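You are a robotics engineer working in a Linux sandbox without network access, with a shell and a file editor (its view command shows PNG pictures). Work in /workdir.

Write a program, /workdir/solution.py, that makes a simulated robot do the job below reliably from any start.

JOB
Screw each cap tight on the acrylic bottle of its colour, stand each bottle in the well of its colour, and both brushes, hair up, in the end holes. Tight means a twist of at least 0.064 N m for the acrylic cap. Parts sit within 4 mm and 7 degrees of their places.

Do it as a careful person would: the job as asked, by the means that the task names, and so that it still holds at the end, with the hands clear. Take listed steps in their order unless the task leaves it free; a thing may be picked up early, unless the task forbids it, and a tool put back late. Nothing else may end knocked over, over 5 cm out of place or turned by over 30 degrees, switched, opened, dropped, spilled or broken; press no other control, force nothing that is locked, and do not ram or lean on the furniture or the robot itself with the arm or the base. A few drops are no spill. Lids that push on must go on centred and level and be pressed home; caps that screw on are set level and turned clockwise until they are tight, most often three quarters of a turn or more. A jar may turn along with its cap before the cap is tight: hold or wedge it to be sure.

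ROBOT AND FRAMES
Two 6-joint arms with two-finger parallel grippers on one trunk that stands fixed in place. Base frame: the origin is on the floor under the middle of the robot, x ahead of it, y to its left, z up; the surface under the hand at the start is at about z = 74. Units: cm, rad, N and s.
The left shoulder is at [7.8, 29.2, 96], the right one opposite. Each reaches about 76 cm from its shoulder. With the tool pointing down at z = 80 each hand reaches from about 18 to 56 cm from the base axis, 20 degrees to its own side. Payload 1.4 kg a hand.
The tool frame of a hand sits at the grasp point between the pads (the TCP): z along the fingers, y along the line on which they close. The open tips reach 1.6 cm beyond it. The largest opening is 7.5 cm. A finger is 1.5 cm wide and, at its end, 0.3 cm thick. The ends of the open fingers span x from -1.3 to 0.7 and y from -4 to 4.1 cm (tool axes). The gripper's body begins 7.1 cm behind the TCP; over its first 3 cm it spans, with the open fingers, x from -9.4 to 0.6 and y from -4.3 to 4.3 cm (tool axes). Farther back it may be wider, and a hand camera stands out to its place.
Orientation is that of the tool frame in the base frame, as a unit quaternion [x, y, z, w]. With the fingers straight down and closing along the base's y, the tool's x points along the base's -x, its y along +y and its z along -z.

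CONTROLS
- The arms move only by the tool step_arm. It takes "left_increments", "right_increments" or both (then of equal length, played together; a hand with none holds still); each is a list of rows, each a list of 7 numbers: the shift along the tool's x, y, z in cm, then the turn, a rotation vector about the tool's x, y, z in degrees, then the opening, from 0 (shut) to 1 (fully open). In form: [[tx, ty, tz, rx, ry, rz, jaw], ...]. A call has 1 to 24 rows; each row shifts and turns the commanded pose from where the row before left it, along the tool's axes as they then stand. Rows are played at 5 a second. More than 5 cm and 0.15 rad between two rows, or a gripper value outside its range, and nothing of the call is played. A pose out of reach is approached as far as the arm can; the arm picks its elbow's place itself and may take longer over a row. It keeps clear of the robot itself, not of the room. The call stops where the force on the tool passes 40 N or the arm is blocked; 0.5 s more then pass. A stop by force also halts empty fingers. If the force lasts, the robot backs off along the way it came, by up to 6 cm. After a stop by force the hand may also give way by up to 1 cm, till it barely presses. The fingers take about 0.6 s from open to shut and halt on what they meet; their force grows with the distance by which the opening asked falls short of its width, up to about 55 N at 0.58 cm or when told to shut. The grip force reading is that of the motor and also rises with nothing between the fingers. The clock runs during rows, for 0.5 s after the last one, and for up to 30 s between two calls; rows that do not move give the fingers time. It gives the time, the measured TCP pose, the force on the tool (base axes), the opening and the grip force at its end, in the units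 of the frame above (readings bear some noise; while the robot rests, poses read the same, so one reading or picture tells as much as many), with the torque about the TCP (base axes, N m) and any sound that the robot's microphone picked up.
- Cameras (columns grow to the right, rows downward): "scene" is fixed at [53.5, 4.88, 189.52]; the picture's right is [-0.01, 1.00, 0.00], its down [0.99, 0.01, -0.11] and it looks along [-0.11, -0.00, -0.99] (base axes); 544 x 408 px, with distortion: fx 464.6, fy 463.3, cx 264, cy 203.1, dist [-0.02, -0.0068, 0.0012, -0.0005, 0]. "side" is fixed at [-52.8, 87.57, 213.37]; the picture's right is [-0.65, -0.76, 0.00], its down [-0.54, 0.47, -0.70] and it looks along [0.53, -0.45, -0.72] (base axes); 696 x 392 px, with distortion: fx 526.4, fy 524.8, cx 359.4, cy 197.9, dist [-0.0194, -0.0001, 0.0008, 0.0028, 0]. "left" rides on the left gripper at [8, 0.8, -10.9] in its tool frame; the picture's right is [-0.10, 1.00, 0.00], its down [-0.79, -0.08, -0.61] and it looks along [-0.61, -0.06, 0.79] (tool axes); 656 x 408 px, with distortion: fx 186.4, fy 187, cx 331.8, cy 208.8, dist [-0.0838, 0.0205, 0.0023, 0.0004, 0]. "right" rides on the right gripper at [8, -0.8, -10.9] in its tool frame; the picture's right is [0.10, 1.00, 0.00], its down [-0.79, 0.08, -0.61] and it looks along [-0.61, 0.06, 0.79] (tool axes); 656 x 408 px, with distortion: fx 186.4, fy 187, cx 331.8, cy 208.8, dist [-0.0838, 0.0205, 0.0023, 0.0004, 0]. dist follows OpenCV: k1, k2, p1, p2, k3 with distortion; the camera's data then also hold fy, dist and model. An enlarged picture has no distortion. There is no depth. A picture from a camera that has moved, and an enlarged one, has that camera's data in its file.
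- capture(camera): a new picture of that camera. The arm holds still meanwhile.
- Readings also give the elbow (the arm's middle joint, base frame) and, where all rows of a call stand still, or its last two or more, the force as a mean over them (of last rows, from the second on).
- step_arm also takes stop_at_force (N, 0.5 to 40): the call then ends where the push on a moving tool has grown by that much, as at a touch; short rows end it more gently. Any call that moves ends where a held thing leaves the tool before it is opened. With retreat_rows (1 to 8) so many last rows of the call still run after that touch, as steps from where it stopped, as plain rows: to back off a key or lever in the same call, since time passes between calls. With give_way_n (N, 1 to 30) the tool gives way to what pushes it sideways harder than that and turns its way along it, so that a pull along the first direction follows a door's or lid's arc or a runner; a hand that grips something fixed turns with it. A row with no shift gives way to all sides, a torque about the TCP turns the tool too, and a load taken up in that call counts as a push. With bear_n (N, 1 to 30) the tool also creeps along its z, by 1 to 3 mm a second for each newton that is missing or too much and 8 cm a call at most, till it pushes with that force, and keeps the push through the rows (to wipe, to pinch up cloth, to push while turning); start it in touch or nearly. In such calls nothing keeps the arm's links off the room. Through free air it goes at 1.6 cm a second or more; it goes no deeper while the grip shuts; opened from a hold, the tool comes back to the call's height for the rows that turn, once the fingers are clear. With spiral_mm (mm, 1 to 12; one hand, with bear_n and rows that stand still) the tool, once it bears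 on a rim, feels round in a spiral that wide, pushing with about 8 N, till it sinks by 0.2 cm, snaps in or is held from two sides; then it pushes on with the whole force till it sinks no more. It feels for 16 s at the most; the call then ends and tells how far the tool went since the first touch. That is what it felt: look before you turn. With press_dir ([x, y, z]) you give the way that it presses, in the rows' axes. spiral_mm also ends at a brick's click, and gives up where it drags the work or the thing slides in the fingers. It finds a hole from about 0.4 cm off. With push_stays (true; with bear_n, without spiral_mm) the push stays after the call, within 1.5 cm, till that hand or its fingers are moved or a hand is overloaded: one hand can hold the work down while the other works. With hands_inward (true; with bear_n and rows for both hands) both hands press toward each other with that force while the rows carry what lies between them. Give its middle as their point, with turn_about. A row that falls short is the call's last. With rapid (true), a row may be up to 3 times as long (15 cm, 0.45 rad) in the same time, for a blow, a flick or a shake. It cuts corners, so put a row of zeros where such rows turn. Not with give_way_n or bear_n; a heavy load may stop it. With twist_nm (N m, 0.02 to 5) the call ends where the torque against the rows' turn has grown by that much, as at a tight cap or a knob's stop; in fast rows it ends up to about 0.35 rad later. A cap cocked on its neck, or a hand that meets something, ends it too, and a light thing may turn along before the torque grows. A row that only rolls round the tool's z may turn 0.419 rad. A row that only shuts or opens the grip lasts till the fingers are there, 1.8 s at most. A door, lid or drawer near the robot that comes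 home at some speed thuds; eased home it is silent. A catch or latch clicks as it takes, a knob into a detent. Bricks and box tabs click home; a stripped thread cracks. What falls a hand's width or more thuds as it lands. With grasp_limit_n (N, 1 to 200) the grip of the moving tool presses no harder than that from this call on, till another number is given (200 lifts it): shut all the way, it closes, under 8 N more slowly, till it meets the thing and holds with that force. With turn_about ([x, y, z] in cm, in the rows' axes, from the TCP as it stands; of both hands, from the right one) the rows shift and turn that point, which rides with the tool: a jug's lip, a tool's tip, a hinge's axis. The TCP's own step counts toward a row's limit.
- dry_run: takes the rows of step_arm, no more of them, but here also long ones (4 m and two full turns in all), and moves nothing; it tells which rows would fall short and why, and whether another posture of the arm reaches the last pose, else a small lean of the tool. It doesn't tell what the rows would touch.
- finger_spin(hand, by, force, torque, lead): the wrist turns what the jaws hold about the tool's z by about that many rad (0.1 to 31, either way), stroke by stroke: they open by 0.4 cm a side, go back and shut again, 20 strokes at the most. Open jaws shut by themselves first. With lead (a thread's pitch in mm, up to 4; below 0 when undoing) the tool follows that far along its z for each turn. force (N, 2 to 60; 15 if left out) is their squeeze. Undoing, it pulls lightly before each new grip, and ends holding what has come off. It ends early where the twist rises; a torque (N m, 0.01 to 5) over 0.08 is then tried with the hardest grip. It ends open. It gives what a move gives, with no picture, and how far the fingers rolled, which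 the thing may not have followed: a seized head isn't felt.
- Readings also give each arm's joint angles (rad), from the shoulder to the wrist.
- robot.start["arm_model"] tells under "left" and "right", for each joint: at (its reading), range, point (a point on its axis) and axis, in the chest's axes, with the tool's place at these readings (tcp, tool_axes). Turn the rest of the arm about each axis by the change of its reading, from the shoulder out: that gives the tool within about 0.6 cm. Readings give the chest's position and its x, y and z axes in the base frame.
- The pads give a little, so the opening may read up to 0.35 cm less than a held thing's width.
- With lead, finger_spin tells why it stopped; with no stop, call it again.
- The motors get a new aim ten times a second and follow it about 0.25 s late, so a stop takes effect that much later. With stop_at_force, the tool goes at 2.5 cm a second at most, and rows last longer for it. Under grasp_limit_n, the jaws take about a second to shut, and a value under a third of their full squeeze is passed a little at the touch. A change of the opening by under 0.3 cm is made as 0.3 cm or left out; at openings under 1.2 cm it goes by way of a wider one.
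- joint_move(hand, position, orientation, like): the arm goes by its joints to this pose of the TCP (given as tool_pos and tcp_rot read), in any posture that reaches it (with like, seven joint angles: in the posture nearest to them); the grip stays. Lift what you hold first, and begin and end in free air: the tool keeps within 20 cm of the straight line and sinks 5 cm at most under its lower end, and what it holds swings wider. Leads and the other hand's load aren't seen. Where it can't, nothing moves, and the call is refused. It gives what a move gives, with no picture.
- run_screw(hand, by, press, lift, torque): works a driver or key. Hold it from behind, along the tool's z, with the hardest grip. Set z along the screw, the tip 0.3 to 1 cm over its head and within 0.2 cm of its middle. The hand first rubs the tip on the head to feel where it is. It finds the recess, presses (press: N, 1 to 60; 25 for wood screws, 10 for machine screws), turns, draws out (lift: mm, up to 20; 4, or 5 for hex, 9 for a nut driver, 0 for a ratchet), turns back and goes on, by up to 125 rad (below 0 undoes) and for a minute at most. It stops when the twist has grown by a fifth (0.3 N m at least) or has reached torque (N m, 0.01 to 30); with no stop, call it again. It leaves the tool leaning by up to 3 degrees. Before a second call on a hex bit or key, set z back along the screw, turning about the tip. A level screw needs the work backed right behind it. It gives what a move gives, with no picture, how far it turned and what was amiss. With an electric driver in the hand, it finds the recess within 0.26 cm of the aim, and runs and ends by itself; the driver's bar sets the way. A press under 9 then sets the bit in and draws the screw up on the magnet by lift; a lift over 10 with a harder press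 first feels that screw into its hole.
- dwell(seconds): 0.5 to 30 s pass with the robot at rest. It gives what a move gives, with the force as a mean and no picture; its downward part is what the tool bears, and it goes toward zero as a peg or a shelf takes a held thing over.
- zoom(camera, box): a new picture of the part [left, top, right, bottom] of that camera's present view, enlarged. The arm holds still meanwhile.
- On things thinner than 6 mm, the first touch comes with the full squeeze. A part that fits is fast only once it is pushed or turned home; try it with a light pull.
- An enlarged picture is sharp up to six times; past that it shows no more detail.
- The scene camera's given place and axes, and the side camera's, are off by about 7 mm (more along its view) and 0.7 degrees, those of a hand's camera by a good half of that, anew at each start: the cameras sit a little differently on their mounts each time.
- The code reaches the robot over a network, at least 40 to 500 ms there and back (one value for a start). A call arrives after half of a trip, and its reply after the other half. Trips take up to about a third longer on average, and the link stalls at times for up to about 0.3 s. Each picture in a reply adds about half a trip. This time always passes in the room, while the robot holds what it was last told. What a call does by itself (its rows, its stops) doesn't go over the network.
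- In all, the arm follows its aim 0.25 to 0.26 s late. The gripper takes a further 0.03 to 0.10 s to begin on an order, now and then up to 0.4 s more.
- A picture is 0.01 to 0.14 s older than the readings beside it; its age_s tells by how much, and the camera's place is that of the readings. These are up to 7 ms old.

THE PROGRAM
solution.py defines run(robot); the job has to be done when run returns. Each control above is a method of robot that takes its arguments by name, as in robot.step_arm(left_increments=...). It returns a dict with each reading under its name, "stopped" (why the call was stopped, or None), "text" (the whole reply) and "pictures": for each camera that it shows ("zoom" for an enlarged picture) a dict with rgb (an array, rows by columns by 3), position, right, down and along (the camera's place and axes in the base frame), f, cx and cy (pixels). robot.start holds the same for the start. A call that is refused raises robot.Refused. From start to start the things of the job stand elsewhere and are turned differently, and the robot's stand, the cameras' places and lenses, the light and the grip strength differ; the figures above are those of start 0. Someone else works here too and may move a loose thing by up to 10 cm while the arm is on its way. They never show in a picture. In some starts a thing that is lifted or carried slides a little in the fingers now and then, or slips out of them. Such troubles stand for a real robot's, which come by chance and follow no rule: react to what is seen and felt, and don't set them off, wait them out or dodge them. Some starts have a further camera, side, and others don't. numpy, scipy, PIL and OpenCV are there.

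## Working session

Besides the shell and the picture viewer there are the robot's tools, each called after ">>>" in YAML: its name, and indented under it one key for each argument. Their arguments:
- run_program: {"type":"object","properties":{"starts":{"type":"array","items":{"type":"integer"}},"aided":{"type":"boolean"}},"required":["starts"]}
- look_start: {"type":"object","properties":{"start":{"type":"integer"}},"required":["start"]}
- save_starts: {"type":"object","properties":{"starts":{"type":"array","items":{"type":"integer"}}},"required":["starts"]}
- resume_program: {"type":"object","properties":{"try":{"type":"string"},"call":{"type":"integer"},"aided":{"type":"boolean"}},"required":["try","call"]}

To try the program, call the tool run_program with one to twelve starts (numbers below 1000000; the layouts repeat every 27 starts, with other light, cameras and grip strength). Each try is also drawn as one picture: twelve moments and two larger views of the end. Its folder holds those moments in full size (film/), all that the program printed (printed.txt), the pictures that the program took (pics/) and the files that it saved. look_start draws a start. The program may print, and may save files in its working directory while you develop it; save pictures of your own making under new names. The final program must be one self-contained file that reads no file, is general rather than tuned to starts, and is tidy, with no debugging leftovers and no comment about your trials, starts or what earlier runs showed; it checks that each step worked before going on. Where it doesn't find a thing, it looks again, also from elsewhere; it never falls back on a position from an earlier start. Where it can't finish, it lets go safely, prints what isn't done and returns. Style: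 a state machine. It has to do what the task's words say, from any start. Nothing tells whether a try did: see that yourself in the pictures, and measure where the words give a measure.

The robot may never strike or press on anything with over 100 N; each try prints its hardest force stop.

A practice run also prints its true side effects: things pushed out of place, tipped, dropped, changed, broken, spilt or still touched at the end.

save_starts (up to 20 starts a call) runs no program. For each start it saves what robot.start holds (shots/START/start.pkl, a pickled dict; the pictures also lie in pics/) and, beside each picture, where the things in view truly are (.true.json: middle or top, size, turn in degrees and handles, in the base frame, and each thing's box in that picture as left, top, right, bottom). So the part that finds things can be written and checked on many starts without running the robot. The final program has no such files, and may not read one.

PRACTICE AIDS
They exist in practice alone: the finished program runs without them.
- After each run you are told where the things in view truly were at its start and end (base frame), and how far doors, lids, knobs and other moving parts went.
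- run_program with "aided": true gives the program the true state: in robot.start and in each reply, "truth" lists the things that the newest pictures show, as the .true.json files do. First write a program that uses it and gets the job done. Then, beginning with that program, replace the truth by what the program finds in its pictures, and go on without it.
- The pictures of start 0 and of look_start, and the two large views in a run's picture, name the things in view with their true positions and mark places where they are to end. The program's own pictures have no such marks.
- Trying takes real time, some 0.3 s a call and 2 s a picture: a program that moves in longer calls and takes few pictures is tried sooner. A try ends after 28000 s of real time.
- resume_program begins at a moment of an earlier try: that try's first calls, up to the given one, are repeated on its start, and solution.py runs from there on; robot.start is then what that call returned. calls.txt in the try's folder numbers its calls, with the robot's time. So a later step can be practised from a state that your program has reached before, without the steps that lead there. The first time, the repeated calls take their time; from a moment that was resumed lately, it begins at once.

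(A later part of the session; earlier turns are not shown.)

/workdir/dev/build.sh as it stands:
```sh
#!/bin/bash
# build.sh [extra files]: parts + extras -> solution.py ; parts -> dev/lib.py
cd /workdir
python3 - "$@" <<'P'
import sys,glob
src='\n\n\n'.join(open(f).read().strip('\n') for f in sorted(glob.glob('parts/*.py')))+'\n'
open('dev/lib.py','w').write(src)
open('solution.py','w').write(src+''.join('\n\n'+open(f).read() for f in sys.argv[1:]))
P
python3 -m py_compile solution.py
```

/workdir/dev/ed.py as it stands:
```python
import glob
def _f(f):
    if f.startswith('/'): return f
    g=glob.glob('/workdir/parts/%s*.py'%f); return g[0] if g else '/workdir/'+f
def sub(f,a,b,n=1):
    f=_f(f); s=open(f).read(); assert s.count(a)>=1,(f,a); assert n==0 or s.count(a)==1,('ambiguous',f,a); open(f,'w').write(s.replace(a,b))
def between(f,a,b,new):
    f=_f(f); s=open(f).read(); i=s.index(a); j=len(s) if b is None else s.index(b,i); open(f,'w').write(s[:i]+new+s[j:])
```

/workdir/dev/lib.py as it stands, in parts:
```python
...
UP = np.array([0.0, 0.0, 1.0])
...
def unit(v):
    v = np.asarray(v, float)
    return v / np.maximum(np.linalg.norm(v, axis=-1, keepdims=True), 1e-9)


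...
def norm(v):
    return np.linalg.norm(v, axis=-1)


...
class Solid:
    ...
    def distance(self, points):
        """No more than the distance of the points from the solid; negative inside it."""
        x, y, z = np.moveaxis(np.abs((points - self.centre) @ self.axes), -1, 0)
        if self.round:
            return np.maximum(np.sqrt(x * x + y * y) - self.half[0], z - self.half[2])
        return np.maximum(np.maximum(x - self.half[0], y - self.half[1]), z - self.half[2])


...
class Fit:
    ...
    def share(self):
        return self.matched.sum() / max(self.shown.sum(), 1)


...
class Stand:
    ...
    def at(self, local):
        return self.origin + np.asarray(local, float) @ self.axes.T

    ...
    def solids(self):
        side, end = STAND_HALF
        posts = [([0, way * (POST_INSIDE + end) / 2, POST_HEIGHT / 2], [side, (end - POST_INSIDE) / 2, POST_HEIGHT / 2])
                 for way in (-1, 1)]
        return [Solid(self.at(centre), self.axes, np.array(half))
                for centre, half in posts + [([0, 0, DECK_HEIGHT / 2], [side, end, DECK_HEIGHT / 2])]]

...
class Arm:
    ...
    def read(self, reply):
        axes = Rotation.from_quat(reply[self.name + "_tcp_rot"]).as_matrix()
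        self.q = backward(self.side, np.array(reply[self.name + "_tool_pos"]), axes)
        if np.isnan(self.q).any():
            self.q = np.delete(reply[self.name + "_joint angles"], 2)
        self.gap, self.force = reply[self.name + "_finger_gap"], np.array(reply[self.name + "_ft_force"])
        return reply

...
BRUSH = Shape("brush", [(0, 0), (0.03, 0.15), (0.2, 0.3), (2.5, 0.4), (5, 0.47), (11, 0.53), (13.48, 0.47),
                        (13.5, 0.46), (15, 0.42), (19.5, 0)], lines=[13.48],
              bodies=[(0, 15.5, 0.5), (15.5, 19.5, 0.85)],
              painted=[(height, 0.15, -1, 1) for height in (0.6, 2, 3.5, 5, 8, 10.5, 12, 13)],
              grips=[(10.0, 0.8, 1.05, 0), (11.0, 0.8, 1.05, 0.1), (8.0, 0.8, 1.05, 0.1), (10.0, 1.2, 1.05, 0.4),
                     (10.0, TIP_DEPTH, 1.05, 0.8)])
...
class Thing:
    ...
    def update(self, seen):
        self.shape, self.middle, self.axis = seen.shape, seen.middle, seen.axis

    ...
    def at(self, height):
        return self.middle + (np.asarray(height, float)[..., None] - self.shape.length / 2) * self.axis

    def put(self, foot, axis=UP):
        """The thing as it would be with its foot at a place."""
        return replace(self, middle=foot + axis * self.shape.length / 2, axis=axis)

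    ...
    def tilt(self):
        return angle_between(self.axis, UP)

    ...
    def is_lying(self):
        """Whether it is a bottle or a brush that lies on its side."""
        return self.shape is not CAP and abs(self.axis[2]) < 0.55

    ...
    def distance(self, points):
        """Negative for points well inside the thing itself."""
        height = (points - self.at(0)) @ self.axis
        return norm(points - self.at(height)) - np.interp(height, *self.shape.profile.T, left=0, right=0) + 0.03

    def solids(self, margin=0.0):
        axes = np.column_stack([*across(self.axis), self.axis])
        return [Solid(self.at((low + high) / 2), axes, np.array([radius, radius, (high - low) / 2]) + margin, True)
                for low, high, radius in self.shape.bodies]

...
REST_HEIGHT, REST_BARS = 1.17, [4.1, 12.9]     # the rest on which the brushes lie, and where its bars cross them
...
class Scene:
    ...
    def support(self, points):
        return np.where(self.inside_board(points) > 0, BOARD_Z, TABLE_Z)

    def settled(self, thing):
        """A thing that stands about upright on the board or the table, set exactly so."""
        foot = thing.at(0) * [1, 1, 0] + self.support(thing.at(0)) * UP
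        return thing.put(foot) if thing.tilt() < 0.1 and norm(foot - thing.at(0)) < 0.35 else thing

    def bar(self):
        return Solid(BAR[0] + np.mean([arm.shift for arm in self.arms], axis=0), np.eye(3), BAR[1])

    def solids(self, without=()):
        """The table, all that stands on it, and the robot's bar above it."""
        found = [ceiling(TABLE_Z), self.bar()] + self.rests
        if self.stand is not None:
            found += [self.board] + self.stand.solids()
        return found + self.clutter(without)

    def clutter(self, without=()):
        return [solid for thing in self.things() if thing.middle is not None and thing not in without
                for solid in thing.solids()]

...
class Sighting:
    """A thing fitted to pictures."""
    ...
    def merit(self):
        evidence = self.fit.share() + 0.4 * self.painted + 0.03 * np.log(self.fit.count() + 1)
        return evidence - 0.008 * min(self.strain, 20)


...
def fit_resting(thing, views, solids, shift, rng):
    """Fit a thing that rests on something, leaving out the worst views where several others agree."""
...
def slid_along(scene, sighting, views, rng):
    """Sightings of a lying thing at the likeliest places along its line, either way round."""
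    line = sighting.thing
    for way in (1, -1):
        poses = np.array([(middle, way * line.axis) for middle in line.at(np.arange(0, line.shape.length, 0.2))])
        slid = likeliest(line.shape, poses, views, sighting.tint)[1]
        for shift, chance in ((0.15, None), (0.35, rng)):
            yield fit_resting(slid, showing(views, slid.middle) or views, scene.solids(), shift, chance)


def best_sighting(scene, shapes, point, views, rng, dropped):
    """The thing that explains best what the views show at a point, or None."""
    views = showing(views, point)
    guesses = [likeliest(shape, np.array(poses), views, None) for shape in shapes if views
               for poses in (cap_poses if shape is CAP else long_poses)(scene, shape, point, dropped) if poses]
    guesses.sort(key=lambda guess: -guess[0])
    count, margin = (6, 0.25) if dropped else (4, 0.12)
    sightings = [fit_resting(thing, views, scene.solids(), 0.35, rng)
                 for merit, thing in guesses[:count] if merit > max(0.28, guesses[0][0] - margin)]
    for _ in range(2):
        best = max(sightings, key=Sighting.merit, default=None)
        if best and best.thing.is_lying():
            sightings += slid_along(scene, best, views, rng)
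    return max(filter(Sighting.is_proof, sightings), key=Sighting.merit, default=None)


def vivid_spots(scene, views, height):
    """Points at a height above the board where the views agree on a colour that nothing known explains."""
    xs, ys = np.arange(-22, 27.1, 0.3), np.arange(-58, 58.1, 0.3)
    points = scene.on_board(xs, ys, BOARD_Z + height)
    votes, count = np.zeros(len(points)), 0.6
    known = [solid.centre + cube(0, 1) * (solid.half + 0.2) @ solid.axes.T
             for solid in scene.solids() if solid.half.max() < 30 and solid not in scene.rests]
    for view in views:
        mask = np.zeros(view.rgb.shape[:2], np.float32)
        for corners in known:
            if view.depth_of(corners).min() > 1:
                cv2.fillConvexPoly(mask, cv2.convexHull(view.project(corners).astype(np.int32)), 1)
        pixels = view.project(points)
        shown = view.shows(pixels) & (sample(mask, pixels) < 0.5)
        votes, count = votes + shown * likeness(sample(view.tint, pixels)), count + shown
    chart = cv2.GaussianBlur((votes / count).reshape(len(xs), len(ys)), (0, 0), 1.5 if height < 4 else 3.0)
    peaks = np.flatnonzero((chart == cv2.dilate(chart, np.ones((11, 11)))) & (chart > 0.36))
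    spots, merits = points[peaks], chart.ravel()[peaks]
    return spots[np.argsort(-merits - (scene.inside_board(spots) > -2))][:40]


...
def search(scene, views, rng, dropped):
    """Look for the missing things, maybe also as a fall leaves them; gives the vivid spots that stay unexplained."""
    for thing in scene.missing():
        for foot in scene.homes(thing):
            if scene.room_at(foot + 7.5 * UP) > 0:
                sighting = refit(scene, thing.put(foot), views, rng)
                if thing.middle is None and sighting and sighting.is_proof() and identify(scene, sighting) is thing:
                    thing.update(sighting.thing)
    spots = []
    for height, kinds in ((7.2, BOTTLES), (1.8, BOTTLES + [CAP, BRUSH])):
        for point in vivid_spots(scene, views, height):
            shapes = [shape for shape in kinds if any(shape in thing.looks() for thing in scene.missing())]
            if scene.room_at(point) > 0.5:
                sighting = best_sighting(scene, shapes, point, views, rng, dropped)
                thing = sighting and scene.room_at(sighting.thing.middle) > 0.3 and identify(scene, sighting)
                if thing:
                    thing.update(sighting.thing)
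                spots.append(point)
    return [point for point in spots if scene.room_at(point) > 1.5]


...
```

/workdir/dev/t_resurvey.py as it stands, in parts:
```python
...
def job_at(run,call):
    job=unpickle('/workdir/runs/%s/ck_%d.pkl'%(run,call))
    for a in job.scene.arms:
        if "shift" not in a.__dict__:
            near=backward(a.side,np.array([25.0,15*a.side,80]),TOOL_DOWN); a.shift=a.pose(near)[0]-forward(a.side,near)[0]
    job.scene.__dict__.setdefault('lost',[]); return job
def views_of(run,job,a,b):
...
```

```bash
cd /workdir; grep -v "down push\|   cal \|      the \|settle" runs/035_start336/log.txt | sed -n '/^PICK call 2/,$p' | cut -c1-190 | head -60; echo;  grep -v "down push\|   cal \|      the " runs/035_start326/log.txt | grep -B8 -A3 "missed" | cut -c1-190; grep -h "closed gap" runs/035*/log.txt | cut -c1-60 | tr '\n' ' '
```

```text
PICK call 229 t 362 cpu 48 a brush left cost 3.55 lean 3 held -65 from [41.53 32.11 78.59] -> [ 56.54 -12.28  75.2 ] 
      fit #234 brush L19.50 sp 0.25 share 0.48 n 24/50 paint 0.59 d [-0.52 -0.05 -0.04] err [ 0.75 -4.97  3.44] tilt 63.1/89
      fit #234 brush L19.50 sp 0.80 share 0.55 n 22/40 paint 0.90 d [-1.08 -0.14  0.07] err [ 0.19 -5.06  3.55] tilt 63.8/89
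      fit #234 brush L19.50 sp 0.25 share 0.47 n 14/44+30/49 paint 0.00 d [-0.65  0.64  0.04] err [ 0.62 -4.28  3.53] tilt 72.2/89
  !!! Trouble('a brush is not to be seen where it should be') 
RECOVER call 235 t 375 cpu 48 
SURVEY call 236 t 376 cpu 48 
      stand #238 (array([-0.02,  0.01, -0.06]), np.float64(0.02))
      a brush 19.5 (array([56.41, 18.48, 85.08]), 'err [0.04 0.15 0.18] tilt 0.2/0')
      a brush 19.5 (array([41.35, 31.23, 77.95]), 'err [ 1.08 -5.81  2.85] tilt 77.3/89')
CHOOSE call 271 t 418 cpu 58 
PICK call 271 t 418 cpu 58 a brush left cost 3.97 lean 12 held -65 from [41.35 31.23 77.95] -> [ 56.54 -12.28  75.2 ] 
      fit #276 brush L19.50 sp 0.25 share 0.53 n 23/43 paint 0.52 d [-0.37  0.66 -0.3 ] err [ 0.71 -5.15  2.55] tilt 98.1/89
      fit #276 brush L19.50 sp 0.80 share 0.45 n 23/51 paint 0.66 d [-0.41 -0.22  0.24] err [ 0.67 -6.02  3.09] tilt 76.5/89
      fit #276 brush L19.50 sp 0.25 share 0.50 n 23/52+29/52 paint 0.00 d [-0.45  0.01  0.1 ] err [ 0.63 -5.79  2.95] tilt 74.0/89
  !!! Trouble('a brush is not to be seen where it should be') 
RECOVER call 277 t 430 cpu 58 
SURVEY call 278 t 431 cpu 58 
      stand #280 (array([-0.02,  0.01, -0.06]), np.float64(0.03))
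      a brush 19.5 (array([56.39, 18.4 , 85.06]), 'err [0.02 0.08 0.16] tilt 0.1/0')
      a brush 19.5 (array([41.28, 31.39, 77.85]), 'err [ 1.01 -5.64  2.75] tilt 76.0/89')
CHOOSE call 313 t 475 cpu 68 
PICK call 313 t 475 cpu 68 a brush left cost 4.00 lean 11 held -65 from [41.28 31.39 77.85] -> [ 56.54 -12.28  75.2 ] 
      fit #318 brush L19.50 sp 0.25 share 0.58 n 26/45 paint 0.73 d [-0.45  0.55 -0.17] err [ 0.56 -5.09  2.58] tilt 96.7/89
      fit #318 brush L19.50 sp 0.80 share 0.56 n 20/36 paint 0.74 d [-1.27 -0.1   0.07] err [-0.26 -5.74  2.82] tilt 74.3/89
      fit #318 brush L19.50 sp 0.25 share 0.48 n 24/52+26/52 paint 0.00 d [-0.14 -0.14  0.11] err [ 0.87 -5.79  2.87] tilt 75.4/89
  !!! Trouble('a brush is not to be seen where it should be') 
RECOVER call 319 t 488 cpu 69 
SURVEY call 320 t 489 cpu 69 
      stand #322 (array([-0.02,  0.01, -0.07]), np.float64(0.02))
      a brush 19.5 (array([56.41, 18.44, 85.11]), 'err [0.04 0.12 0.21] tilt 0.1/0')
      a brush 19.5 (array([41.32, 31.37, 77.97]), 'err [ 1.06 -5.67  2.87] tilt 75.6/89')
CHOOSE call 356 t 537 cpu 77 
PICK call 356 t 537 cpu 78 a brush left cost 5.18 lean 16 held -60 from [41.32 31.37 77.97] -> [ 56.54 -12.28  75.2 ] 
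      fit #361 brush L19.50 sp 0.25 share 0.55 n 28/51 paint 0.91 d [-0.62  0.7  -0.21] err [ 0.43 -4.97  2.66] tilt 68.3/89
      fit #361 brush L19.50 sp 0.80 share 0.60 n 27/45 paint 0.85 d [-0.99  0.24 -1.02] err [ 0.07 -5.43  1.85] tilt 55.0/89
      fit #361 brush L19.50 sp 0.25 share 0.48 n 29/51+20/52 paint 0.39 d [-0.36  0.71 -0.27] err [ 0.7  -4.95  2.6 ] tilt 75.1/89
  !!! Trouble('a brush is not to be seen where it should be') 
RECOVER call 362 t 549 cpu 78 
SURVEY call 363 t 550 cpu 78 
      stand #365 (array([-0.02,  0.01, -0.06]), np.float64(0.03))
      a brush 19.5 (array([56.41, 18.44, 85.11]), 'err [0.04 0.12 0.21] tilt 0.1/0')
      a brush 19.5 (array([41.39, 31.29, 78.15]), 'err [ 1.13 -5.75  3.06] tilt 75.5/89')
CHOOSE call 398 t 592 cpu 87 
PICK call 398 t 592 cpu 88 a brush left cost 5.76 lean 4 held -80 from [41.39 31.29 78.15] -> [ 56.54 -12.28  75.2 ] 
      fit #403 brush L19.50 sp 0.25 share 0.56 n 25/45 paint 0.69 d [-0.84 -0.01  0.11] err [ 0.29 -5.76  3.16] tilt 73.8/89
      fit #403 brush L19.50 sp 0.80 share 0.44 n 14/32 paint 0.74 d [-1.61 -0.27 -0.08] err [-0.48 -6.01  2.98] tilt 67.2/89
      fit #403 brush L19.50 sp 0.25 share 0.48 n 24/47+24/52 paint 0.02 d [-0.13  0.    0.22] err [ 1.   -5.74  3.28] tilt 73.9/89
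  !!! Trouble('a brush is not to be seen where it should be') 
RECOVER call 404 t 604 cpu 88 
SURVEY call 405 t 605 cpu 88 
      stand #407 (array([-0.02,  0.01, -0.06]), np.float64(0.03))
      a brush 19.5 (array([56.39, 18.39, 85.09]), 'err [0.02 0.07 0.19] tilt 0.0/0')
      a brush 19.5 (array([41.44, 31.3 , 78.26]), 'err [ 1.17 -5.73  3.16] tilt 74.4/89')
CHOOSE call 440 t 646 cpu 101 
PICK call 440 t 646 cpu 101 a brush left cost 3.79 lean 9 held -65 from [41.44 31.3  78.26] -> [ 56.54 -12.28  75.2 ] 
      fit #445 brush L19.50 sp 0.25 share 0.44 n 19/43 paint 0.47 d [-0.35  0.62 -0.32] err [ 0.82 -5.11  2.85] tilt 94.4/89
      fit #445 brush L19.50 sp 0.80 share 0.59 n 20/34 paint 0.58 d [-1.42 -0.51 -0.67] err [-0.25 -6.24  2.49] tilt 54.0/89
      fit #445 brush L19.50 sp 0.25 share 0.54 n 24/52+33/54 paint 0.08 d [ 0.22  0.3  -0.19] err [ 1.4  -5.43  2.97] tilt 72.3/89
  !!! Trouble('a brush is not to be seen where it should be') 

SURVEY call 103 t 221 cpu 18 
      stand #105 (array([-0.02, -0.  , -0.06]), np.float64(-0.0))
      a brush 19.5 (array([31.91, 18.81, 75.74]), 'err [ 0.1  -0.02  0.64] tilt 88.0/89')
      a brush 19.5 (array([30.93,  3.07, 76.35]), 'err [-0.03 -0.05  0.05] tilt 89.6/90')
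CHOOSE call 138 t 276 cpu 26 
PICK call 138 t 276 cpu 32 a brush left cost 17.68 lean 17 held -80 from [31.91 18.81 75.74] -> [47.81 18.29 75.2 ] 
      fit #144 brush L19.50 sp 0.15 share 0.92 n 49/53 paint 0.96 d [ 0.1  -0.07  0.1 ] err [ 0.2  -0.09  0.74] tilt 88.5/89
      settle 0.06/0.09 n149
  !!! Trouble('the fingers have missed a brush') 
RECOVER call 150 t 309 cpu 32 
SURVEY call 153 t 314 cpu 32 
      stand #156 (array([-0.02, -0.  , -0.06]), np.float64(-0.0))
      a brush 19.5 (array([31.87, 18.85, 75.35]), 'err [0.07 0.02 0.25] tilt 88.9/89')
      a brush 19.5 (array([30.93,  3.09, 76.35]), 'err [-0.04 -0.03  0.05] tilt 89.3/90')
CHOOSE call 189 t 371 cpu 39 
PICK call 189 t 371 cpu 46 a brush left cost 29.63 lean 21 held -110 from [31.87 18.85 75.35] -> [28.75 41.76 75.13] LYING
      fit #194 brush L19.50 sp 0.15 share 0.91 n 43/47 paint 0.96 d [-0.28 -0.06  0.1 ] err [-0.21 -0.04  0.35] tilt 87.4/89
      settle 0.07/0.09 n196
  !!! Trouble('the fingers have missed a brush') 
RECOVER call 197 t 398 cpu 47 
SURVEY call 200 t 402 cpu 47 
      stand #202 (array([-0.02, -0.  , -0.06]), np.float64(-0.01))
      closed gap 0.90 off [-0.09  0.01 -0.02]       closed gap 0.90 off [-0.12  0.08 -0.11]       closed gap 0.90 off [0.   0.03 0.13]       closed gap 0.95 off [-0.   -0.02 -0.06]       closed gap 0.95 off [ 0.02  0.02 -0.07]       closed gap 0.96 off [ 0.   -0.02 -0.05]       closed gap 0.96 off [ 0.02 -0.07 -0.15]       closed gap 0.94 off [-0.13 -0.06 -0.02]       closed gap 0.94 off [-0.13 -0.06 -0.09]       closed gap 0.96 off [-0.06 -0.04 -0.02]       closed gap 0.94 off [0.01 0.02 0.01]       closed gap 0.97 off [-0.1  -0.04 -0.14]       closed gap 0.94 off [-0.05  0.08 -0.15]       closed gap 0.97 off [ 0.24  0.04 -0.01]       closed gap 0.94 off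 [ 0.11 -0.16  0.23]       closed gap 0.95 off [-0.06 -0.    0.01]       closed gap 0.95 off [-0.06 -0.04 -0.11]       closed gap 0.94 off [ 0.04 -0.03 -0.12]       closed gap 0.95 off [ 0.01 -0.04 -0.02]       closed gap 0.97 off [ 0.03  0.04 -0.08]       closed gap 0.97 off [ 0.03  0.   -0.06]       closed gap 0.93 off [-0.03  0.03  0.04]       closed gap 0.90 off [-0.    0.02 -0.07]       closed gap 0.93 off [-0.1  -0.04 -0.07]       closed gap 0.96 off [-0.04 -0.01 -0.06] 
```

```bash
cd /workdir; grep -v "down push\|   cal \|      the \|settle" runs/035_start336/log.txt | sed -n '/^PICK call 1[5-9]/,/^PICK call 229/p' | cut -c1-190 | tail -22; cat > dev/t_b336.py <<'EOF'
import sys; sys.path.insert(0,'/workdir/dev')
exec(open('/workdir/dev/t_resurvey.py').read().split('if __name__')[0])
import lib,re
_fr=lib.fit_resting
def fr(thing,views,*a):
    r=_fr(thing,views,*a)
    if '-v' in sys.argv and thing.shape is BRUSH: print('        ',thing.middle.round(1),thing.axis.round(2),'->',r.thing.middle.round(1),r.thing.axis.round(2),'%.2f %.2f m%.2f'%(r.fit.share(),r.painted,r.merit()),r.fit.matched,r.fit.shown,len(views))
    return r
lib.fit_resting=fr
for run in [a for a in sys.argv[1:] if a[0]!='-']:
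    L=open('runs/%s/log.txt'%run).read()
    calls=[(m[1],int(m[2])) for m in re.finditer(r'^([A-Z]+) call (\d+)',L,re.M)]
    truth=re.findall(r'placed a brush .*\(\[(.*), 75\.1\], (\S+),',L)
    for (n,a),(m,b) in list(zip(calls,calls[1:]))[2:]:
        if n!='SURVEY' or m!='CHOOSE': continue
        job=job_at(run,a); sc=job.scene
        lost=[t for t in sc.brushes if t.middle is None]
        if not lost: continue
        views=views_of(run,job,a+3,b); rng=np.random.default_rng(0)
        lib.search(sc,views,rng,True)
        print(run,a,[None if t.middle is None else (t.middle.round(2),t.axis.round(2)) for t in lost],truth,flush=True)
        if '-1' in sys.argv: break
EOF
python3 dev/t_b336.py 035_start336 -v | head -60
```

```text
      fit #176 brush L19.50 sp 0.15 share 1.00 n 48/48 paint 0.96 d [ 0.16 -0.19  0.02] err [ 0.09 -0.23 -0.05] tilt 89.3/90
      closed gap 0.95 off [-0.06 -0.04 -0.11]
PLACE call 179 t 294 cpu 37 
      fit #182 brush L19.50 sp 0.10 share 0.99 n 33/33+33/34 paint 0.97 d [-0.04 -0.3   0.04] err [ 0.04 -0.07 -0.01] tilt 89.9/90
      fit #182 brush L19.50 sp 0.40 share 0.97 n 28/30+34/34 paint 0.97 d [-0.05  0.53 -0.04] err [ 0.04  0.77 -0.09] tilt 89.8/90
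      fit #182 brush L19.50 sp 0.50 share 0.95 n 26/29+34/34 paint 0.97 d [-0.05  0.75 -0.03] err [ 0.04  0.99 -0.07] tilt 89.7/90
    load [0.58 0.04 1.18] [-1. -0.  0.] slid 0.31
      fit #185 brush L19.50 sp 0.10 share 0.98 n 33/34+31/31 paint 0.97 d [ 0.   -0.01  0.  ] err [-0.03 -0.07 -0.07] tilt 90.0/90
      fit #185 brush L19.50 sp 0.40 share 1.00 n 34/34+31/31 paint 0.97 d [ 0.   -0.01 -0.  ] err [-0.03 -0.07 -0.07] tilt 90.0/90
      fit #185 brush L19.50 sp 0.50 share 0.87 n 24/31+30/31 paint 0.97 d [ 0.02  0.61 -0.23] err [-0.01  0.56 -0.3 ] tilt 90.0/90
    load [0.6  0.04 1.18] [-1.  0.  0.] slid 0.05
      fit #191 brush L19.50 sp 0.15 share 0.98 n 47/48 paint 0.96 d [ 0.05 -0.08  0.08] err [ 0.05 -0.18  0.11] tilt 89.8/89
    placed a brush [40.28 27.11 75.17]  ([42.0, 37.1, 75.1], 177.0, 89) None
CHOOSE call 191 t 312 cpu 38 
  !!! Trouble('test: forget') 
RECOVER call 191 t 312 cpu 38 
SURVEY call 192 t 312 cpu 38 
      stand #195 (array([-0.02,  0.01, -0.07]), np.float64(0.02))
      a brush 19.5 (array([56.41, 18.48, 85.08]), 'err [0.04 0.15 0.18] tilt 0.2/0')
      a brush 19.5 (array([41.53, 32.11, 78.59]), 'err [ 1.27 -4.92  3.49] tilt 67.9/89')
CHOOSE call 229 t 362 cpu 48 
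PICK call 229 t 362 cpu 48 a brush left cost 3.55 lean 3 held -65 from [41.53 32.11 78.59] -> [ 56.54 -12.28  75.2 ] 
         [ 56.5 -12.3  84.9] [0. 0. 1.] -> [ 56.6 -12.6  84.9] [ 0.01 -0.01  1.  ] 0.49 0.11 m0.61 [13  9 18 17 15  3] [31 22 31 27 27 14] 6
         [56.4 18.3 84.9] [0. 0. 1.] -> [57.1 18.6 85. ] [-0. -0.  1.] 0.44 0.03 m0.49 [ 3 21  9  6 12] [10 31 31 12 31] 5
         [41.6 40.4 77.9] [0.13 0.95 0.28] -> [41.3 40.1 77.5] [0.18 0.9  0.39] 0.79 0.92 m1.28 [36 26 22] [51 30 26] 6
         [40.6 35.3 76.3] [ 0.03 -0.99  0.12] -> [40.3 34.9 75.2] [-0.01 -1.    0.01] 0.89 0.99 m1.44 [27 43 38 43 27] [32 51 40 43 34] 6
         [40.9 40.8 76.3] [0.03 1.   0.  ] -> [40.8 40.9 76.1] [0.04 1.   0.  ] 0.83 0.96 m1.36 [37 28 37 27] [50 32 46 27] 6
         [40.6 35.3 75.1] [ 0.03 -1.    0.  ] -> [40.3 34.9 75.1] [-0.01 -1.    0.01] 0.89 0.99 m1.44 [27 44 36 43 27] [32 51 40 43 34] 6
         [40.7 37.3 75.1] [-0. -1.  0.] -> [40.4 36.6 75.2] [-0.01 -1.    0.06] 0.81 0.92 m1.32 [25 38 29 36 26] [28 51 36 45 31] 6
         [40.7 37.3 76.3] [-0.   -0.99  0.12] -> [40.5 37.3 75.8] [ 0.11 -0.92  0.37] 0.64 0.98 m1.13 [ 9 20 32 34 19 28] [17 32 53 39 50 32] 6
         [40.3 34.8 75.2] [-0.01 -1.    0.01] -> [40.3 34.9 75.1] [-0.01 -1.    0.01] 0.89 0.99 m1.44 [27 45 36 43 26] [32 51 40 43 34] 6
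         [40.3 34.8 75.2] [-0.01 -1.    0.01] -> [40.3 34.9 75.1] [-0.01 -1.    0.01] 0.89 0.99 m1.44 [27 44 36 43 28] [32 51 40 43 35] 6
         [40.4 41.  75.2] [ 0.01  1.   -0.01] -> [40.5 41.  75.1] [ 0.03  1.   -0.05] 0.82 0.99 m1.33 [38 40 30] [50 49 33] 3
         [40.4 41.  75.2] [ 0.01  1.   -0.01] -> [40.5 40.9 75.1] [ 0.03  1.   -0.04] 0.82 0.98 m1.34 [38 39 31] [50 49 33] 3
         [40.3 34.8 75.2] [-0.01 -1.    0.01] -> [40.3 34.9 75.1] [-0.01 -1.    0.01] 0.89 0.99 m1.44 [27 45 36 43 26] [32 51 40 43 34] 6
         [40.3 34.8 75.2] [-0.01 -1.    0.01] -> [40.3 34.9 75.2] [-0.01 -1.    0.01] 0.88 0.99 m1.43 [19 27 45 35 43 28] [24 32 51 40 43 35] 6
         [40.4 41.  75.2] [ 0.01  1.   -0.01] -> [40.5 41.  75.1] [ 0.03  1.   -0.05] 0.82 0.99 m1.33 [38 40 30] [50 49 33] 3
         [40.4 41.  75.2] [ 0.01  1.   -0.01] -> [40.5 40.9 75.1] [ 0.02  1.   -0.06] 0.81 0.98 m1.32 [33 40 31] [46 49 33] 3
035_start336 103 [(array([40.35, 34.9 , 75.2 ]), array([-0.01, -1.  ,  0.01]))] [('42.1, 35.0', '-4.0'), ('42.0, 37.1', '177.0')]
         [ 56.5 -12.3  84.9] [0. 0. 1.] -> [ 56.5 -12.5  84.9] [ 0.01 -0.02  1.  ] 0.44 0.06 m0.48 [16  7 12 14 15] [31 33 27 27 27] 5
         [40.7 36.4 76.3] [0. 1. 0.] -> [40.6 36.7 76.2] [-0.01  1.   -0.  ] 0.83 0.99 m1.36 [28 23 42 31 38 20] [29 31 50 34 50 26] 6
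         [40.6 36.4 76.3] [0.03 0.99 0.12] -> [40.3 37.  75.3] [0.   1.   0.02] 0.87 0.99 m1.42 [29 27 41 37 40] [29 31 51 38 51] 6
         [40.7 30.9 76.3] [-0. -1.  0.] -> [40.6 30.6 76.1] [-0.01 -1.   -0.07] 0.81 0.99 m1.35 [18 38 19 41 23] [19 51 26 51 25] 6
         [40.7 30.9 76.3] [-0.   -0.99  0.12] -> [40.6 30.8 76. ] [-0.17 -0.85 -0.5 ] 0.80 0.99 m1.31 [35 40 22] [49 49 24] 6
         [41.1 34.5 77.9] [-0.13  0.95 -0.28] -> [41.1 33.9 77.4] [-0.18  0.88 -0.43] 0.89 0.99 m1.43 [40 45 33] [48 48 36] 6
         [40.7 34.4 76.3] [0. 1. 0.] -> [40.5 35.4 76.1] [-0.01  1.    0.02] 0.80 0.91 m1.23 [29 23 36 29 36 25] [31 27 51 34 51 29] 6
         [40.5 36.7 76. ] [-0.18  0.88 -0.43] -> [40.5 36.6 75.9] [-0.18  0.87 -0.47] 0.77 0.99 m1.30 [28 33 26] [39 39 35] 6
         [40.5 36.7 76. ] [-0.18  0.88 -0.43] -> [40.4 36.7 75.7] [-0.16  0.89 -0.44] 0.74 0.99 m1.26 [28 30 24] [38 38 35] 6
         [41.4 32.1 78.3] [ 0.18 -0.88  0.43] -> [41.4 32.2 78.3] [ 0.15 -0.92  0.37] 0.93 0.99 m1.47 [49 52 44] [56 56 44] 4
         [41.4 32.1 78.3] [ 0.18 -0.88  0.43] -> [41.3 31.9 77.9] [ 0.13 -0.95  0.3 ] 0.89 0.99 m1.43 [48 48 36] [54 54 41] 4
         [41.5 31.8 78.4] [ 0.15 -0.92  0.37] -> [41.5 31.8 78.4] [ 0.13 -0.94  0.32] 0.93 0.99 m1.47 [49 49 39] [53 53 42] 4
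         [41.5 31.8 78.4] [ 0.15 -0.92  0.37] -> [41.4 31.7 78.1] [ 0.12 -0.95  0.3 ] 0.91 0.99 m1.45 [49 50 37] [54 54 41] 4
         [40.6 36.9 76.4] [-0.15  0.92 -0.37] -> [40.6 37.  76.3] [-0.13  0.92 -0.36] 0.68 0.89 m1.18 [16 21 37 18 39 25] [35 29 49 31 49 38] 6
         [40.6 36.9 76.4] [-0.15  0.92 -0.37] -> [40.6 36.9 76. ] [-0.16  0.89 -0.43] 0.76 0.99 m1.30 [32 34 31] [44 44 39] 6
035_start336 192 [(array([41.41, 32.18, 78.25]), array([ 0.15, -0.92,  0.37]))] [('42.1, 35.0', '-4.0'), ('42.0, 37.1', '177.0')]
         [ 56.5 -12.3  84.9] [0. 0. 1.] -> [ 56.5 -12.5  84.9] [ 0.01 -0.02  1.  ] 0.49 0.11 m0.60 [13 12 16 19 15] [31 32 29 33 29] 5
         [40.7 36.4 76.3] [0. 1. 0.] -> [40.5 36.9 75.8] [-0.02  1.   -0.04] 0.78 0.99 m1.29 [24 35 39 30] [29 50 50 35] 5
         [40.6 36.4 76.3] [0.03 0.99 0.12] -> [40.4 36.9 75.4] [-0.    1.    0.02] 0.80 0.99 m1.34 [27 37 40 30] [31 51 51 35] 5
         [41.3 31.2 77.9] [ 0.1  -0.95  0.28] -> [41.4 31.3 78. ] [ 0.1  -0.97  0.23] 0.87 0.99 m1.42 [21 41 45 35] [24 51 51 37] 5
         [40.9 30.9 76.3] [ 0.03 -1.    0.  ] -> [40.7 30.8 76.1] [ 0.01 -1.   -0.03] 0.79 0.99 m1.32 [19 34 39 23] [19 51 51 25] 5
         [41.1 34.5 77.9] [-0.13  0.95 -0.28] -> [41.1 33.9 77.4] [-0.17  0.89 -0.42] 0.90 0.99 m1.45 [17 45 44 33] [22 48 48 36] 5
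         [40.7 34.4 76.3] [0. 1. 0.] -> [40.6 35.2 76.2] [-0.01  1.    0.01] 0.81 0.92 m1.28 [23 36 41 29 23] [29 50 50 31 28] 5
         [41.1 34.  77.4] [-0.17  0.89 -0.42] -> [41.  34.1 77.4] [-0.17  0.9  -0.4 ] 0.89 0.99 m1.42 [42 44 31] [48 48 36] 5
         [41.1 34.  77.4] [-0.17  0.89 -0.42] -> [41.  33.8 77.3] [-0.18  0.88 -0.45] 0.89 0.99 m1.43 [18 41 42 34] [22 47 47 36] 5
         [41.6 31.5 78.6] [ 0.17 -0.89  0.42] -> [41.5 31.5 78.6] [ 0.17 -0.9   0.4 ] 0.89 0.99 m1.43 [49 47 40] [54 54 45] 3
         [41.6 31.5 78.6] [ 0.17 -0.89  0.42] -> [41.6 31.5 78.6] [ 0.13 -0.94  0.31] 0.88 0.99 m1.41 [47 48 35] [53 53 42] 3
         [41.1 34.  77.4] [-0.17  0.89 -0.42] -> [41.  34.1 77.4] [-0.17  0.9  -0.4 ] 0.89 0.99 m1.42 [42 44 31] [48 48 36] 5
         [41.1 34.  77.4] [-0.17  0.89 -0.42] -> [40.9 33.3 76.9] [-0.2   0.83 -0.51] 0.94 0.99 m1.48 [41 43 33] [45 45 34] 5
         [41.6 31.5 78.6] [ 0.17 -0.89  0.42] -> [41.5 31.5 78.6] [ 0.17 -0.9   0.4 ] 0.89 0.99 m1.43 [49 47 40] [54 54 45] 3
         [41.6 31.5 78.6] [ 0.17 -0.89  0.42] -> [41.6 31.4 78.5] [ 0.3  -0.55  0.78] 0.88 0.98 m1.30 [44 45 45] [51 51 51] 3
035_start336 236 [(array([40.87, 33.34, 76.87]), array([-0.2 ,  0.83, -0.51]))] [('42.1, 35.0', '-4.0'), ('42.0, 37.1', '177.0')]
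         [ 56.5 -12.3  84.9] [0. 0. 1.] -> [ 56.6 -12.5  84.8] [ 0.01 -0.01  1.  ] 0.45 0.12 m0.56 [10 14 11  2 18 16] [27 31 27 14 32 27] 6
         [40.7 36.4 76.3] [0. 1. 0.] -> [40.5 36.8 75.9] [-0.    1.    0.01] 0.84 0.99 m1.38 [33 39 32 39 23] [33 50 36 50 29] 6
         [40.6 36.4 76.3] [0.03 0.99 0.12] -> [40.4 36.9 75.4] [-0.    1.    0.02] 0.83 0.99 m1.30 [33 38 38 38 23 22] [33 51 38 51 29 29] 6
         [40.9 31.  77.1] [ 0.03 -0.98  0.21] -> [41.1 31.2 77.4] [ 0.09 -0.98  0.19] 0.87 0.99 m1.41 [43 19 49 31] [52 24 52 35] 6
         [40.7 30.9 76.3] [-0. -1.  0.] -> [40.7 30.5 76.2] [-0.   -1.   -0.06] 0.80 0.99 m1.33 [40 40 22] [51 51 25] 6
         [41.1 34.5 77.9] [-0.13  0.95 -0.28] -> [41.1 34.2 77.5] [-0.16  0.91 -0.38] 0.88 0.99 m1.41 [43 44 33] [50 50 37] 6
         [40.7 34.4 76.3] [0. 1. 0.] -> [40.5 35.5 76.1] [-0.    1.    0.04] 0.85 0.91 m1.35 [37 32 39 25] [42 35 51 28] 6
         [40.7 35.4 76.6] [ 0.09 -0.98  0.19] -> [40.7 35.5 76.5] [ 0.06 -0.98  0.17] 0.78 0.81 m1.25 [23 38 32 29] [33 52 39 32] 6
         [40.7 35.4 76.6] [ 0.09 -0.98  0.19] -> [40.6 35.2 76.1] [ 0.05 -0.99  0.09] 0.77 0.72 m1.20 [25 41 32 23] [34 51 39 33] 6
         [40.6 37.  76.3] [-0.09  0.98 -0.19] -> [40.6 37.  76.1] [-0.08  0.97 -0.23] 0.74 0.98 m1.27 [40 21 39] [52 32 52] 6
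         [40.6 37.  76.3] [-0.09  0.98 -0.19] -> [40.3 37.  75.3] [0.   1.   0.02] 0.87 0.99 m1.41 [33 43 37 39 23] [33 51 38 51 29] 6Traceback (most recent call last):
  File "/workdir/dev/t_b336.py", line 21, in <module>
    print(run,a,[None if t.middle is None else (t.middle.round(2),t.axis.round(2)) for t in lost],truth,flush=True)
    ~~~~~^^^^^^^^^^^^^^^^^^^^^^^^^^^^^^^^^^^^^^^^^^^^^^^^^^^^^^^^^^^^^^^^^^^^^^^^^^^^^^^^^^^^^^^^^^^^^^^^^^^^^^^^^^
BrokenPipeError: [Errno 32] Broken pipe
Exception ignored on flushing sys.stdout:
BrokenPipeError: [Errno 32] Broken pipe
```

```bash
cd /workdir; cat > /tmp/e6.py <<'EOF'
import sys; sys.path.insert(0,'/workdir/dev')
from ed import *
between('60','    def settled(self','    def bar(self','''    def settled(self, thing):
        """A thing that stands about upright on the board or the table, or a brush that lies there, set exactly so."""
        if thing.shape is BRUSH and abs(thing.axis[2]) < 0.1:
            floors = self.support(thing.at(REST_BARS))
            if floors[0] == floors[1] and thing.middle[2] < floors[0] + REST_HEIGHT:
                return replace(thing, middle=np.append(thing.middle[:2], floors[0] + BRUSH.radius),
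                               axis=unit(thing.axis * [1, 1, 0]))
        foot = thing.at(0) * [1, 1, 0] + self.support(thing.at(0)) * UP
        return thing.put(foot) if thing.tilt() < 0.1 and norm(foot - thing.at(0)) < 0.35 else thing

    def bears(self, thing):
        """Whether a thing can stay as it is: on end, or with something under both halves and not sunk in."""
        points = thing.at(np.linspace(0.05, 0.95, 12) * thing.shape.length)
        gaps = np.min([solid.distance(points) for solid in self.solids([thing])], axis=0) - thing.shape.radius
        borne = max(gaps[:6].min(), gaps[6:].min()) < REST_HEIGHT + 0.6
        return abs(thing.axis[2]) > 0.95 or borne and (points[:, 2] - self.support(points)).min() > -0.4

''')
between('80','    sightings = [fit_resting(thing, views, scene.solids(), 0.35, rng)','def vivid_spots','''    fits = (fit_resting(thing, views, scene.solids(), 0.35, rng)
            for merit, thing in guesses[:count] if merit > max(0.28, guesses[0][0] - margin))
    sightings = [sighting for sighting in fits if scene.bears(sighting.thing)]
    for _ in range(2):
        best = max(sightings, key=Sighting.merit, default=None)
        if best and best.thing.is_lying():
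            sightings += [sighting for sighting in slid_along(scene, best, views, rng) if scene.bears(sighting.thing)]
    return max(filter(Sighting.is_proof, sightings), key=Sighting.merit, default=None)


''')
sub('80','    line = sighting.thing\n','    line = scene.settled(sighting.thing)\n')
sub('80','''                if thing:
                    thing.update(sighting.thing)
''','''                if thing:
                    thing.update(scene.settled(sighting.thing))
''')
EOF
python3 /tmp/e6.py; dev/build.sh; awk 'length>120' dev/lib.py; (python3 dev/t_b336.py 035_start336 035_start326 035_start339 > /tmp/a.txt & python3 dev/t_b336.py 035_start330 035_start332 035_start350 > /tmp/b.txt; python3 dev/t_find.py >> /tmp/b.txt; wait); cat /tmp/a.txt /tmp/b.txt
```

```text
035_start336 103 [(array([40.32, 34.91, 75.13]), array([-0.01, -1.  ,  0.  ]))] [('42.1, 35.0', '-4.0'), ('42.0, 37.1', '177.0')]
035_start336 192 [(array([40.28, 36.95, 75.13]), array([0., 1., 0.]))] [('42.1, 35.0', '-4.0'), ('42.0, 37.1', '177.0')]
035_start336 236 [(array([40.29, 36.96, 75.13]), array([0., 1., 0.]))] [('42.1, 35.0', '-4.0'), ('42.0, 37.1', '177.0')]
035_start336 278 [(array([40.31, 36.97, 75.13]), array([-0.,  1.,  0.]))] [('42.1, 35.0', '-4.0'), ('42.0, 37.1', '177.0')]
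035_start336 320 [(array([40.69, 30.51, 76.22]), array([-0.  , -1.  , -0.06]))] [('42.1, 35.0', '-4.0'), ('42.0, 37.1', '177.0')]
035_start336 363 [(array([40.85, 31.03, 76.89]), array([ 0.06, -0.99,  0.12]))] [('42.1, 35.0', '-4.0'), ('42.0, 37.1', '177.0')]
035_start336 405 [(array([40.32, 30.91, 75.13]), array([-0.01, -1.  , -0.  ]))] [('42.1, 35.0', '-4.0'), ('42.0, 37.1', '177.0')]
035_start336 447 [(array([40.55, 36.72, 76.06]), array([-0.01,  1.  ,  0.  ]))] [('42.1, 35.0', '-4.0'), ('42.0, 37.1', '177.0')]
035_start326 103 [(array([31.82, 18.79, 75.13]), array([0.71, 0.71, 0.  ]))] [('32.0, 19.0', '131.0'), ('31.8, 19.0', '43.0'), ('35.9, 35.0', '-138.0')]
035_start326 308 [(array([35.74, 34.83, 75.13]), array([-0.71,  0.7 ,  0.  ]))] [('32.0, 19.0', '131.0'), ('31.8, 19.0', '43.0'), ('35.9, 35.0', '-138.0')]
035_start339 103 [(array([ 31.72, -27.01,  75.13]), array([-0., -1.,  0.]))] [('33.8, -27.0', '-3.0'), ('33.9, 13.0', '42.0')]
035_start339 158 [(array([31.7 , 12.96, 75.13]), array([ 0.7 , -0.71,  0.  ]))] [('33.8, -27.0', '-3.0'), ('33.9, 13.0', '42.0')]
035_start330 101 [(array([48.01, 35.21, 75.13]), array([-0.,  1.,  0.]))] [('46.0, 36.2', '178.0'), ('36.0, 29.6', '-91.0'), ('46.0, 36.1', '179.0')]
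035_start330 190 [(array([37.89, 28.93, 75.13]), array([-1.  , -0.01,  0.  ]))] [('46.0, 36.2', '178.0'), ('36.0, 29.6', '-91.0'), ('46.0, 36.1', '179.0')]
035_start332 101 [(array([41.37, 44.22, 75.13]), array([-0.71,  0.71,  0.  ]))] [('41.3, 42.2', '-139.0'), ('40.9, 42.0', '41.0')]
035_start332 194 [(array([41.02, 44.02, 75.13]), array([ 0.7 , -0.71,  0.  ]))] [('41.3, 42.2', '-139.0'), ('40.9, 42.0', '41.0')]
035_start350 113 [(array([ 27.23, -42.89,  76.37]), array([0.7 , 0.71, 0.03]))] [('26.8, -45.2', '132.0'), ('26.7, -45.1', '132.0')]
035_start350 237 [(array([ 27.09, -42.9 ,  76.2 ]), array([0.7 , 0.71, 0.02]))] [('26.8, -45.2', '132.0'), ('26.7, -45.1', '132.0')]
0 0.10/0 0.09/0 0.04/0 0.11/0 0.08/0 0.07/0 0.07/0 0.08/0 0.09/0 0.14/0 0.09/1 0.05/1 t11 [-176.  -91.   23.   71.  130.]
2 0.09/0 0.04/0 0.04/0 0.04/0 0.08/0 0.06/0 0.07/0 0.07/0 0.08/0 0.07/0 0.06/1 0.06/1 t9 [-175.  -92.   23.   74.  130.]
4 0.09/0 0.09/0 0.01/0 0.12/0 0.09/0 0.15/0 0.07/0 0.06/0 0.10/0 0.13/0 0.08/1 0.06/1 t11 [-174.  -92.   24.   72.  129.]
6 0.08/0 0.10/0 0.15/0 0.46/1 0.06/0 0.15/0 0.12/0 0.09/0 0.15/0 0.17/0 0.20/1 0.16/0 t23 [-175.  -92.   24.   71.  130.]
8 0.12/0 0.04/0 0.24/0 0.13/0 0.03/0 0.08/0 0.07/0 0.08/0 0.15/2 0.05/1 0.06/1 0.06/0 t11 [-174.  -91.   22.   70.  130.]
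11 0.01/0 0.07/0 0.04/0 0.08/0 0.07/0 0.08/0 0.07/0 0.09/0 0.07/0 0.07/0 0.11/0 0.08/1 t10 [-175.  -91.   24.   72.  129.]
16 0.05/0 0.08/0 0.08/0 0.12/0 0.06/0 0.11/0 0.07/0 0.09/1 0.08/0 0.07/0 0.06/0 0.06/0 t13 [-174.  -92.   23.   71.  130.]
24 0.05/0 0.02/0 0.07/0 0.09/0 0.10/0 0.09/0 0.09/1 0.17/2 0.08/0 0.07/0 0.08/0 0.04/0 t9 [-176.  -92.   27.   75.  129.]
26 0.08/0 0.04/0 0.26/0 0.06/0 0.07/0 0.11/0 0.21/0 0.07/0 0.15/0 0.09/0 0.07/1 0.04/1 t11 [-174.  -91.   23.   72.  129.]
28 0.10/0 0.11/0 0.09/0 0.09/0 0.07/0 0.06/0 0.09/0 0.10/0 0.05/0 0.07/0 0.06/0 0.06/0 t11 [-175.  -92.   23.   72.  130.]
```

```bash
cd /workdir; ls; ls runs | tail -30; cat dev/build.sh; wc -l solution.py parts/*
```

```text
__pycache__
dev
parts
pics
runs
shots
solution.py
start0
view
033_start201
033_start203
033_start211
033_start216
033_start222
033_start230
033_start232
033_start234
033_start237
033_start238
033_start257
033_start284
034_start297
034_start300
034_start303
034_start305
034_start308
034_start311
034_start313
034_start315
034_start318
034_start319
034_start321
034_start323
035_start326
035_start330
035_start332
035_start336
035_start339
035_start350
#!/bin/bash
# build.sh [extra files]: parts + extras -> solution.py ; parts -> dev/lib.py
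cd /workdir
python3 - "$@" <<'P'
import sys,glob
src='\n\n\n'.join(open(f).read().strip('\n') for f in sorted(glob.glob('parts/*.py')))+'\n'
open('dev/lib.py','w').write(src)
open('solution.py','w').write(src+''.join('\n\n'+open(f).read() for f in sys.argv[1:]))
P
python3 -m py_compile solution.py
  2260 solution.py
    25 parts/00_head.py
   145 parts/10_geometry.py
   195 parts/20_pictures.py
   108 parts/30_stand.py
   263 parts/40_arm.py
   163 parts/50_things.py
   181 parts/60_scene.py
   267 parts/70_planning.py
   302 parts/80_finding.py
   156 parts/85_eyes.py
   296 parts/90_hands.py
   141 parts/95_job.py
  4502 total
```

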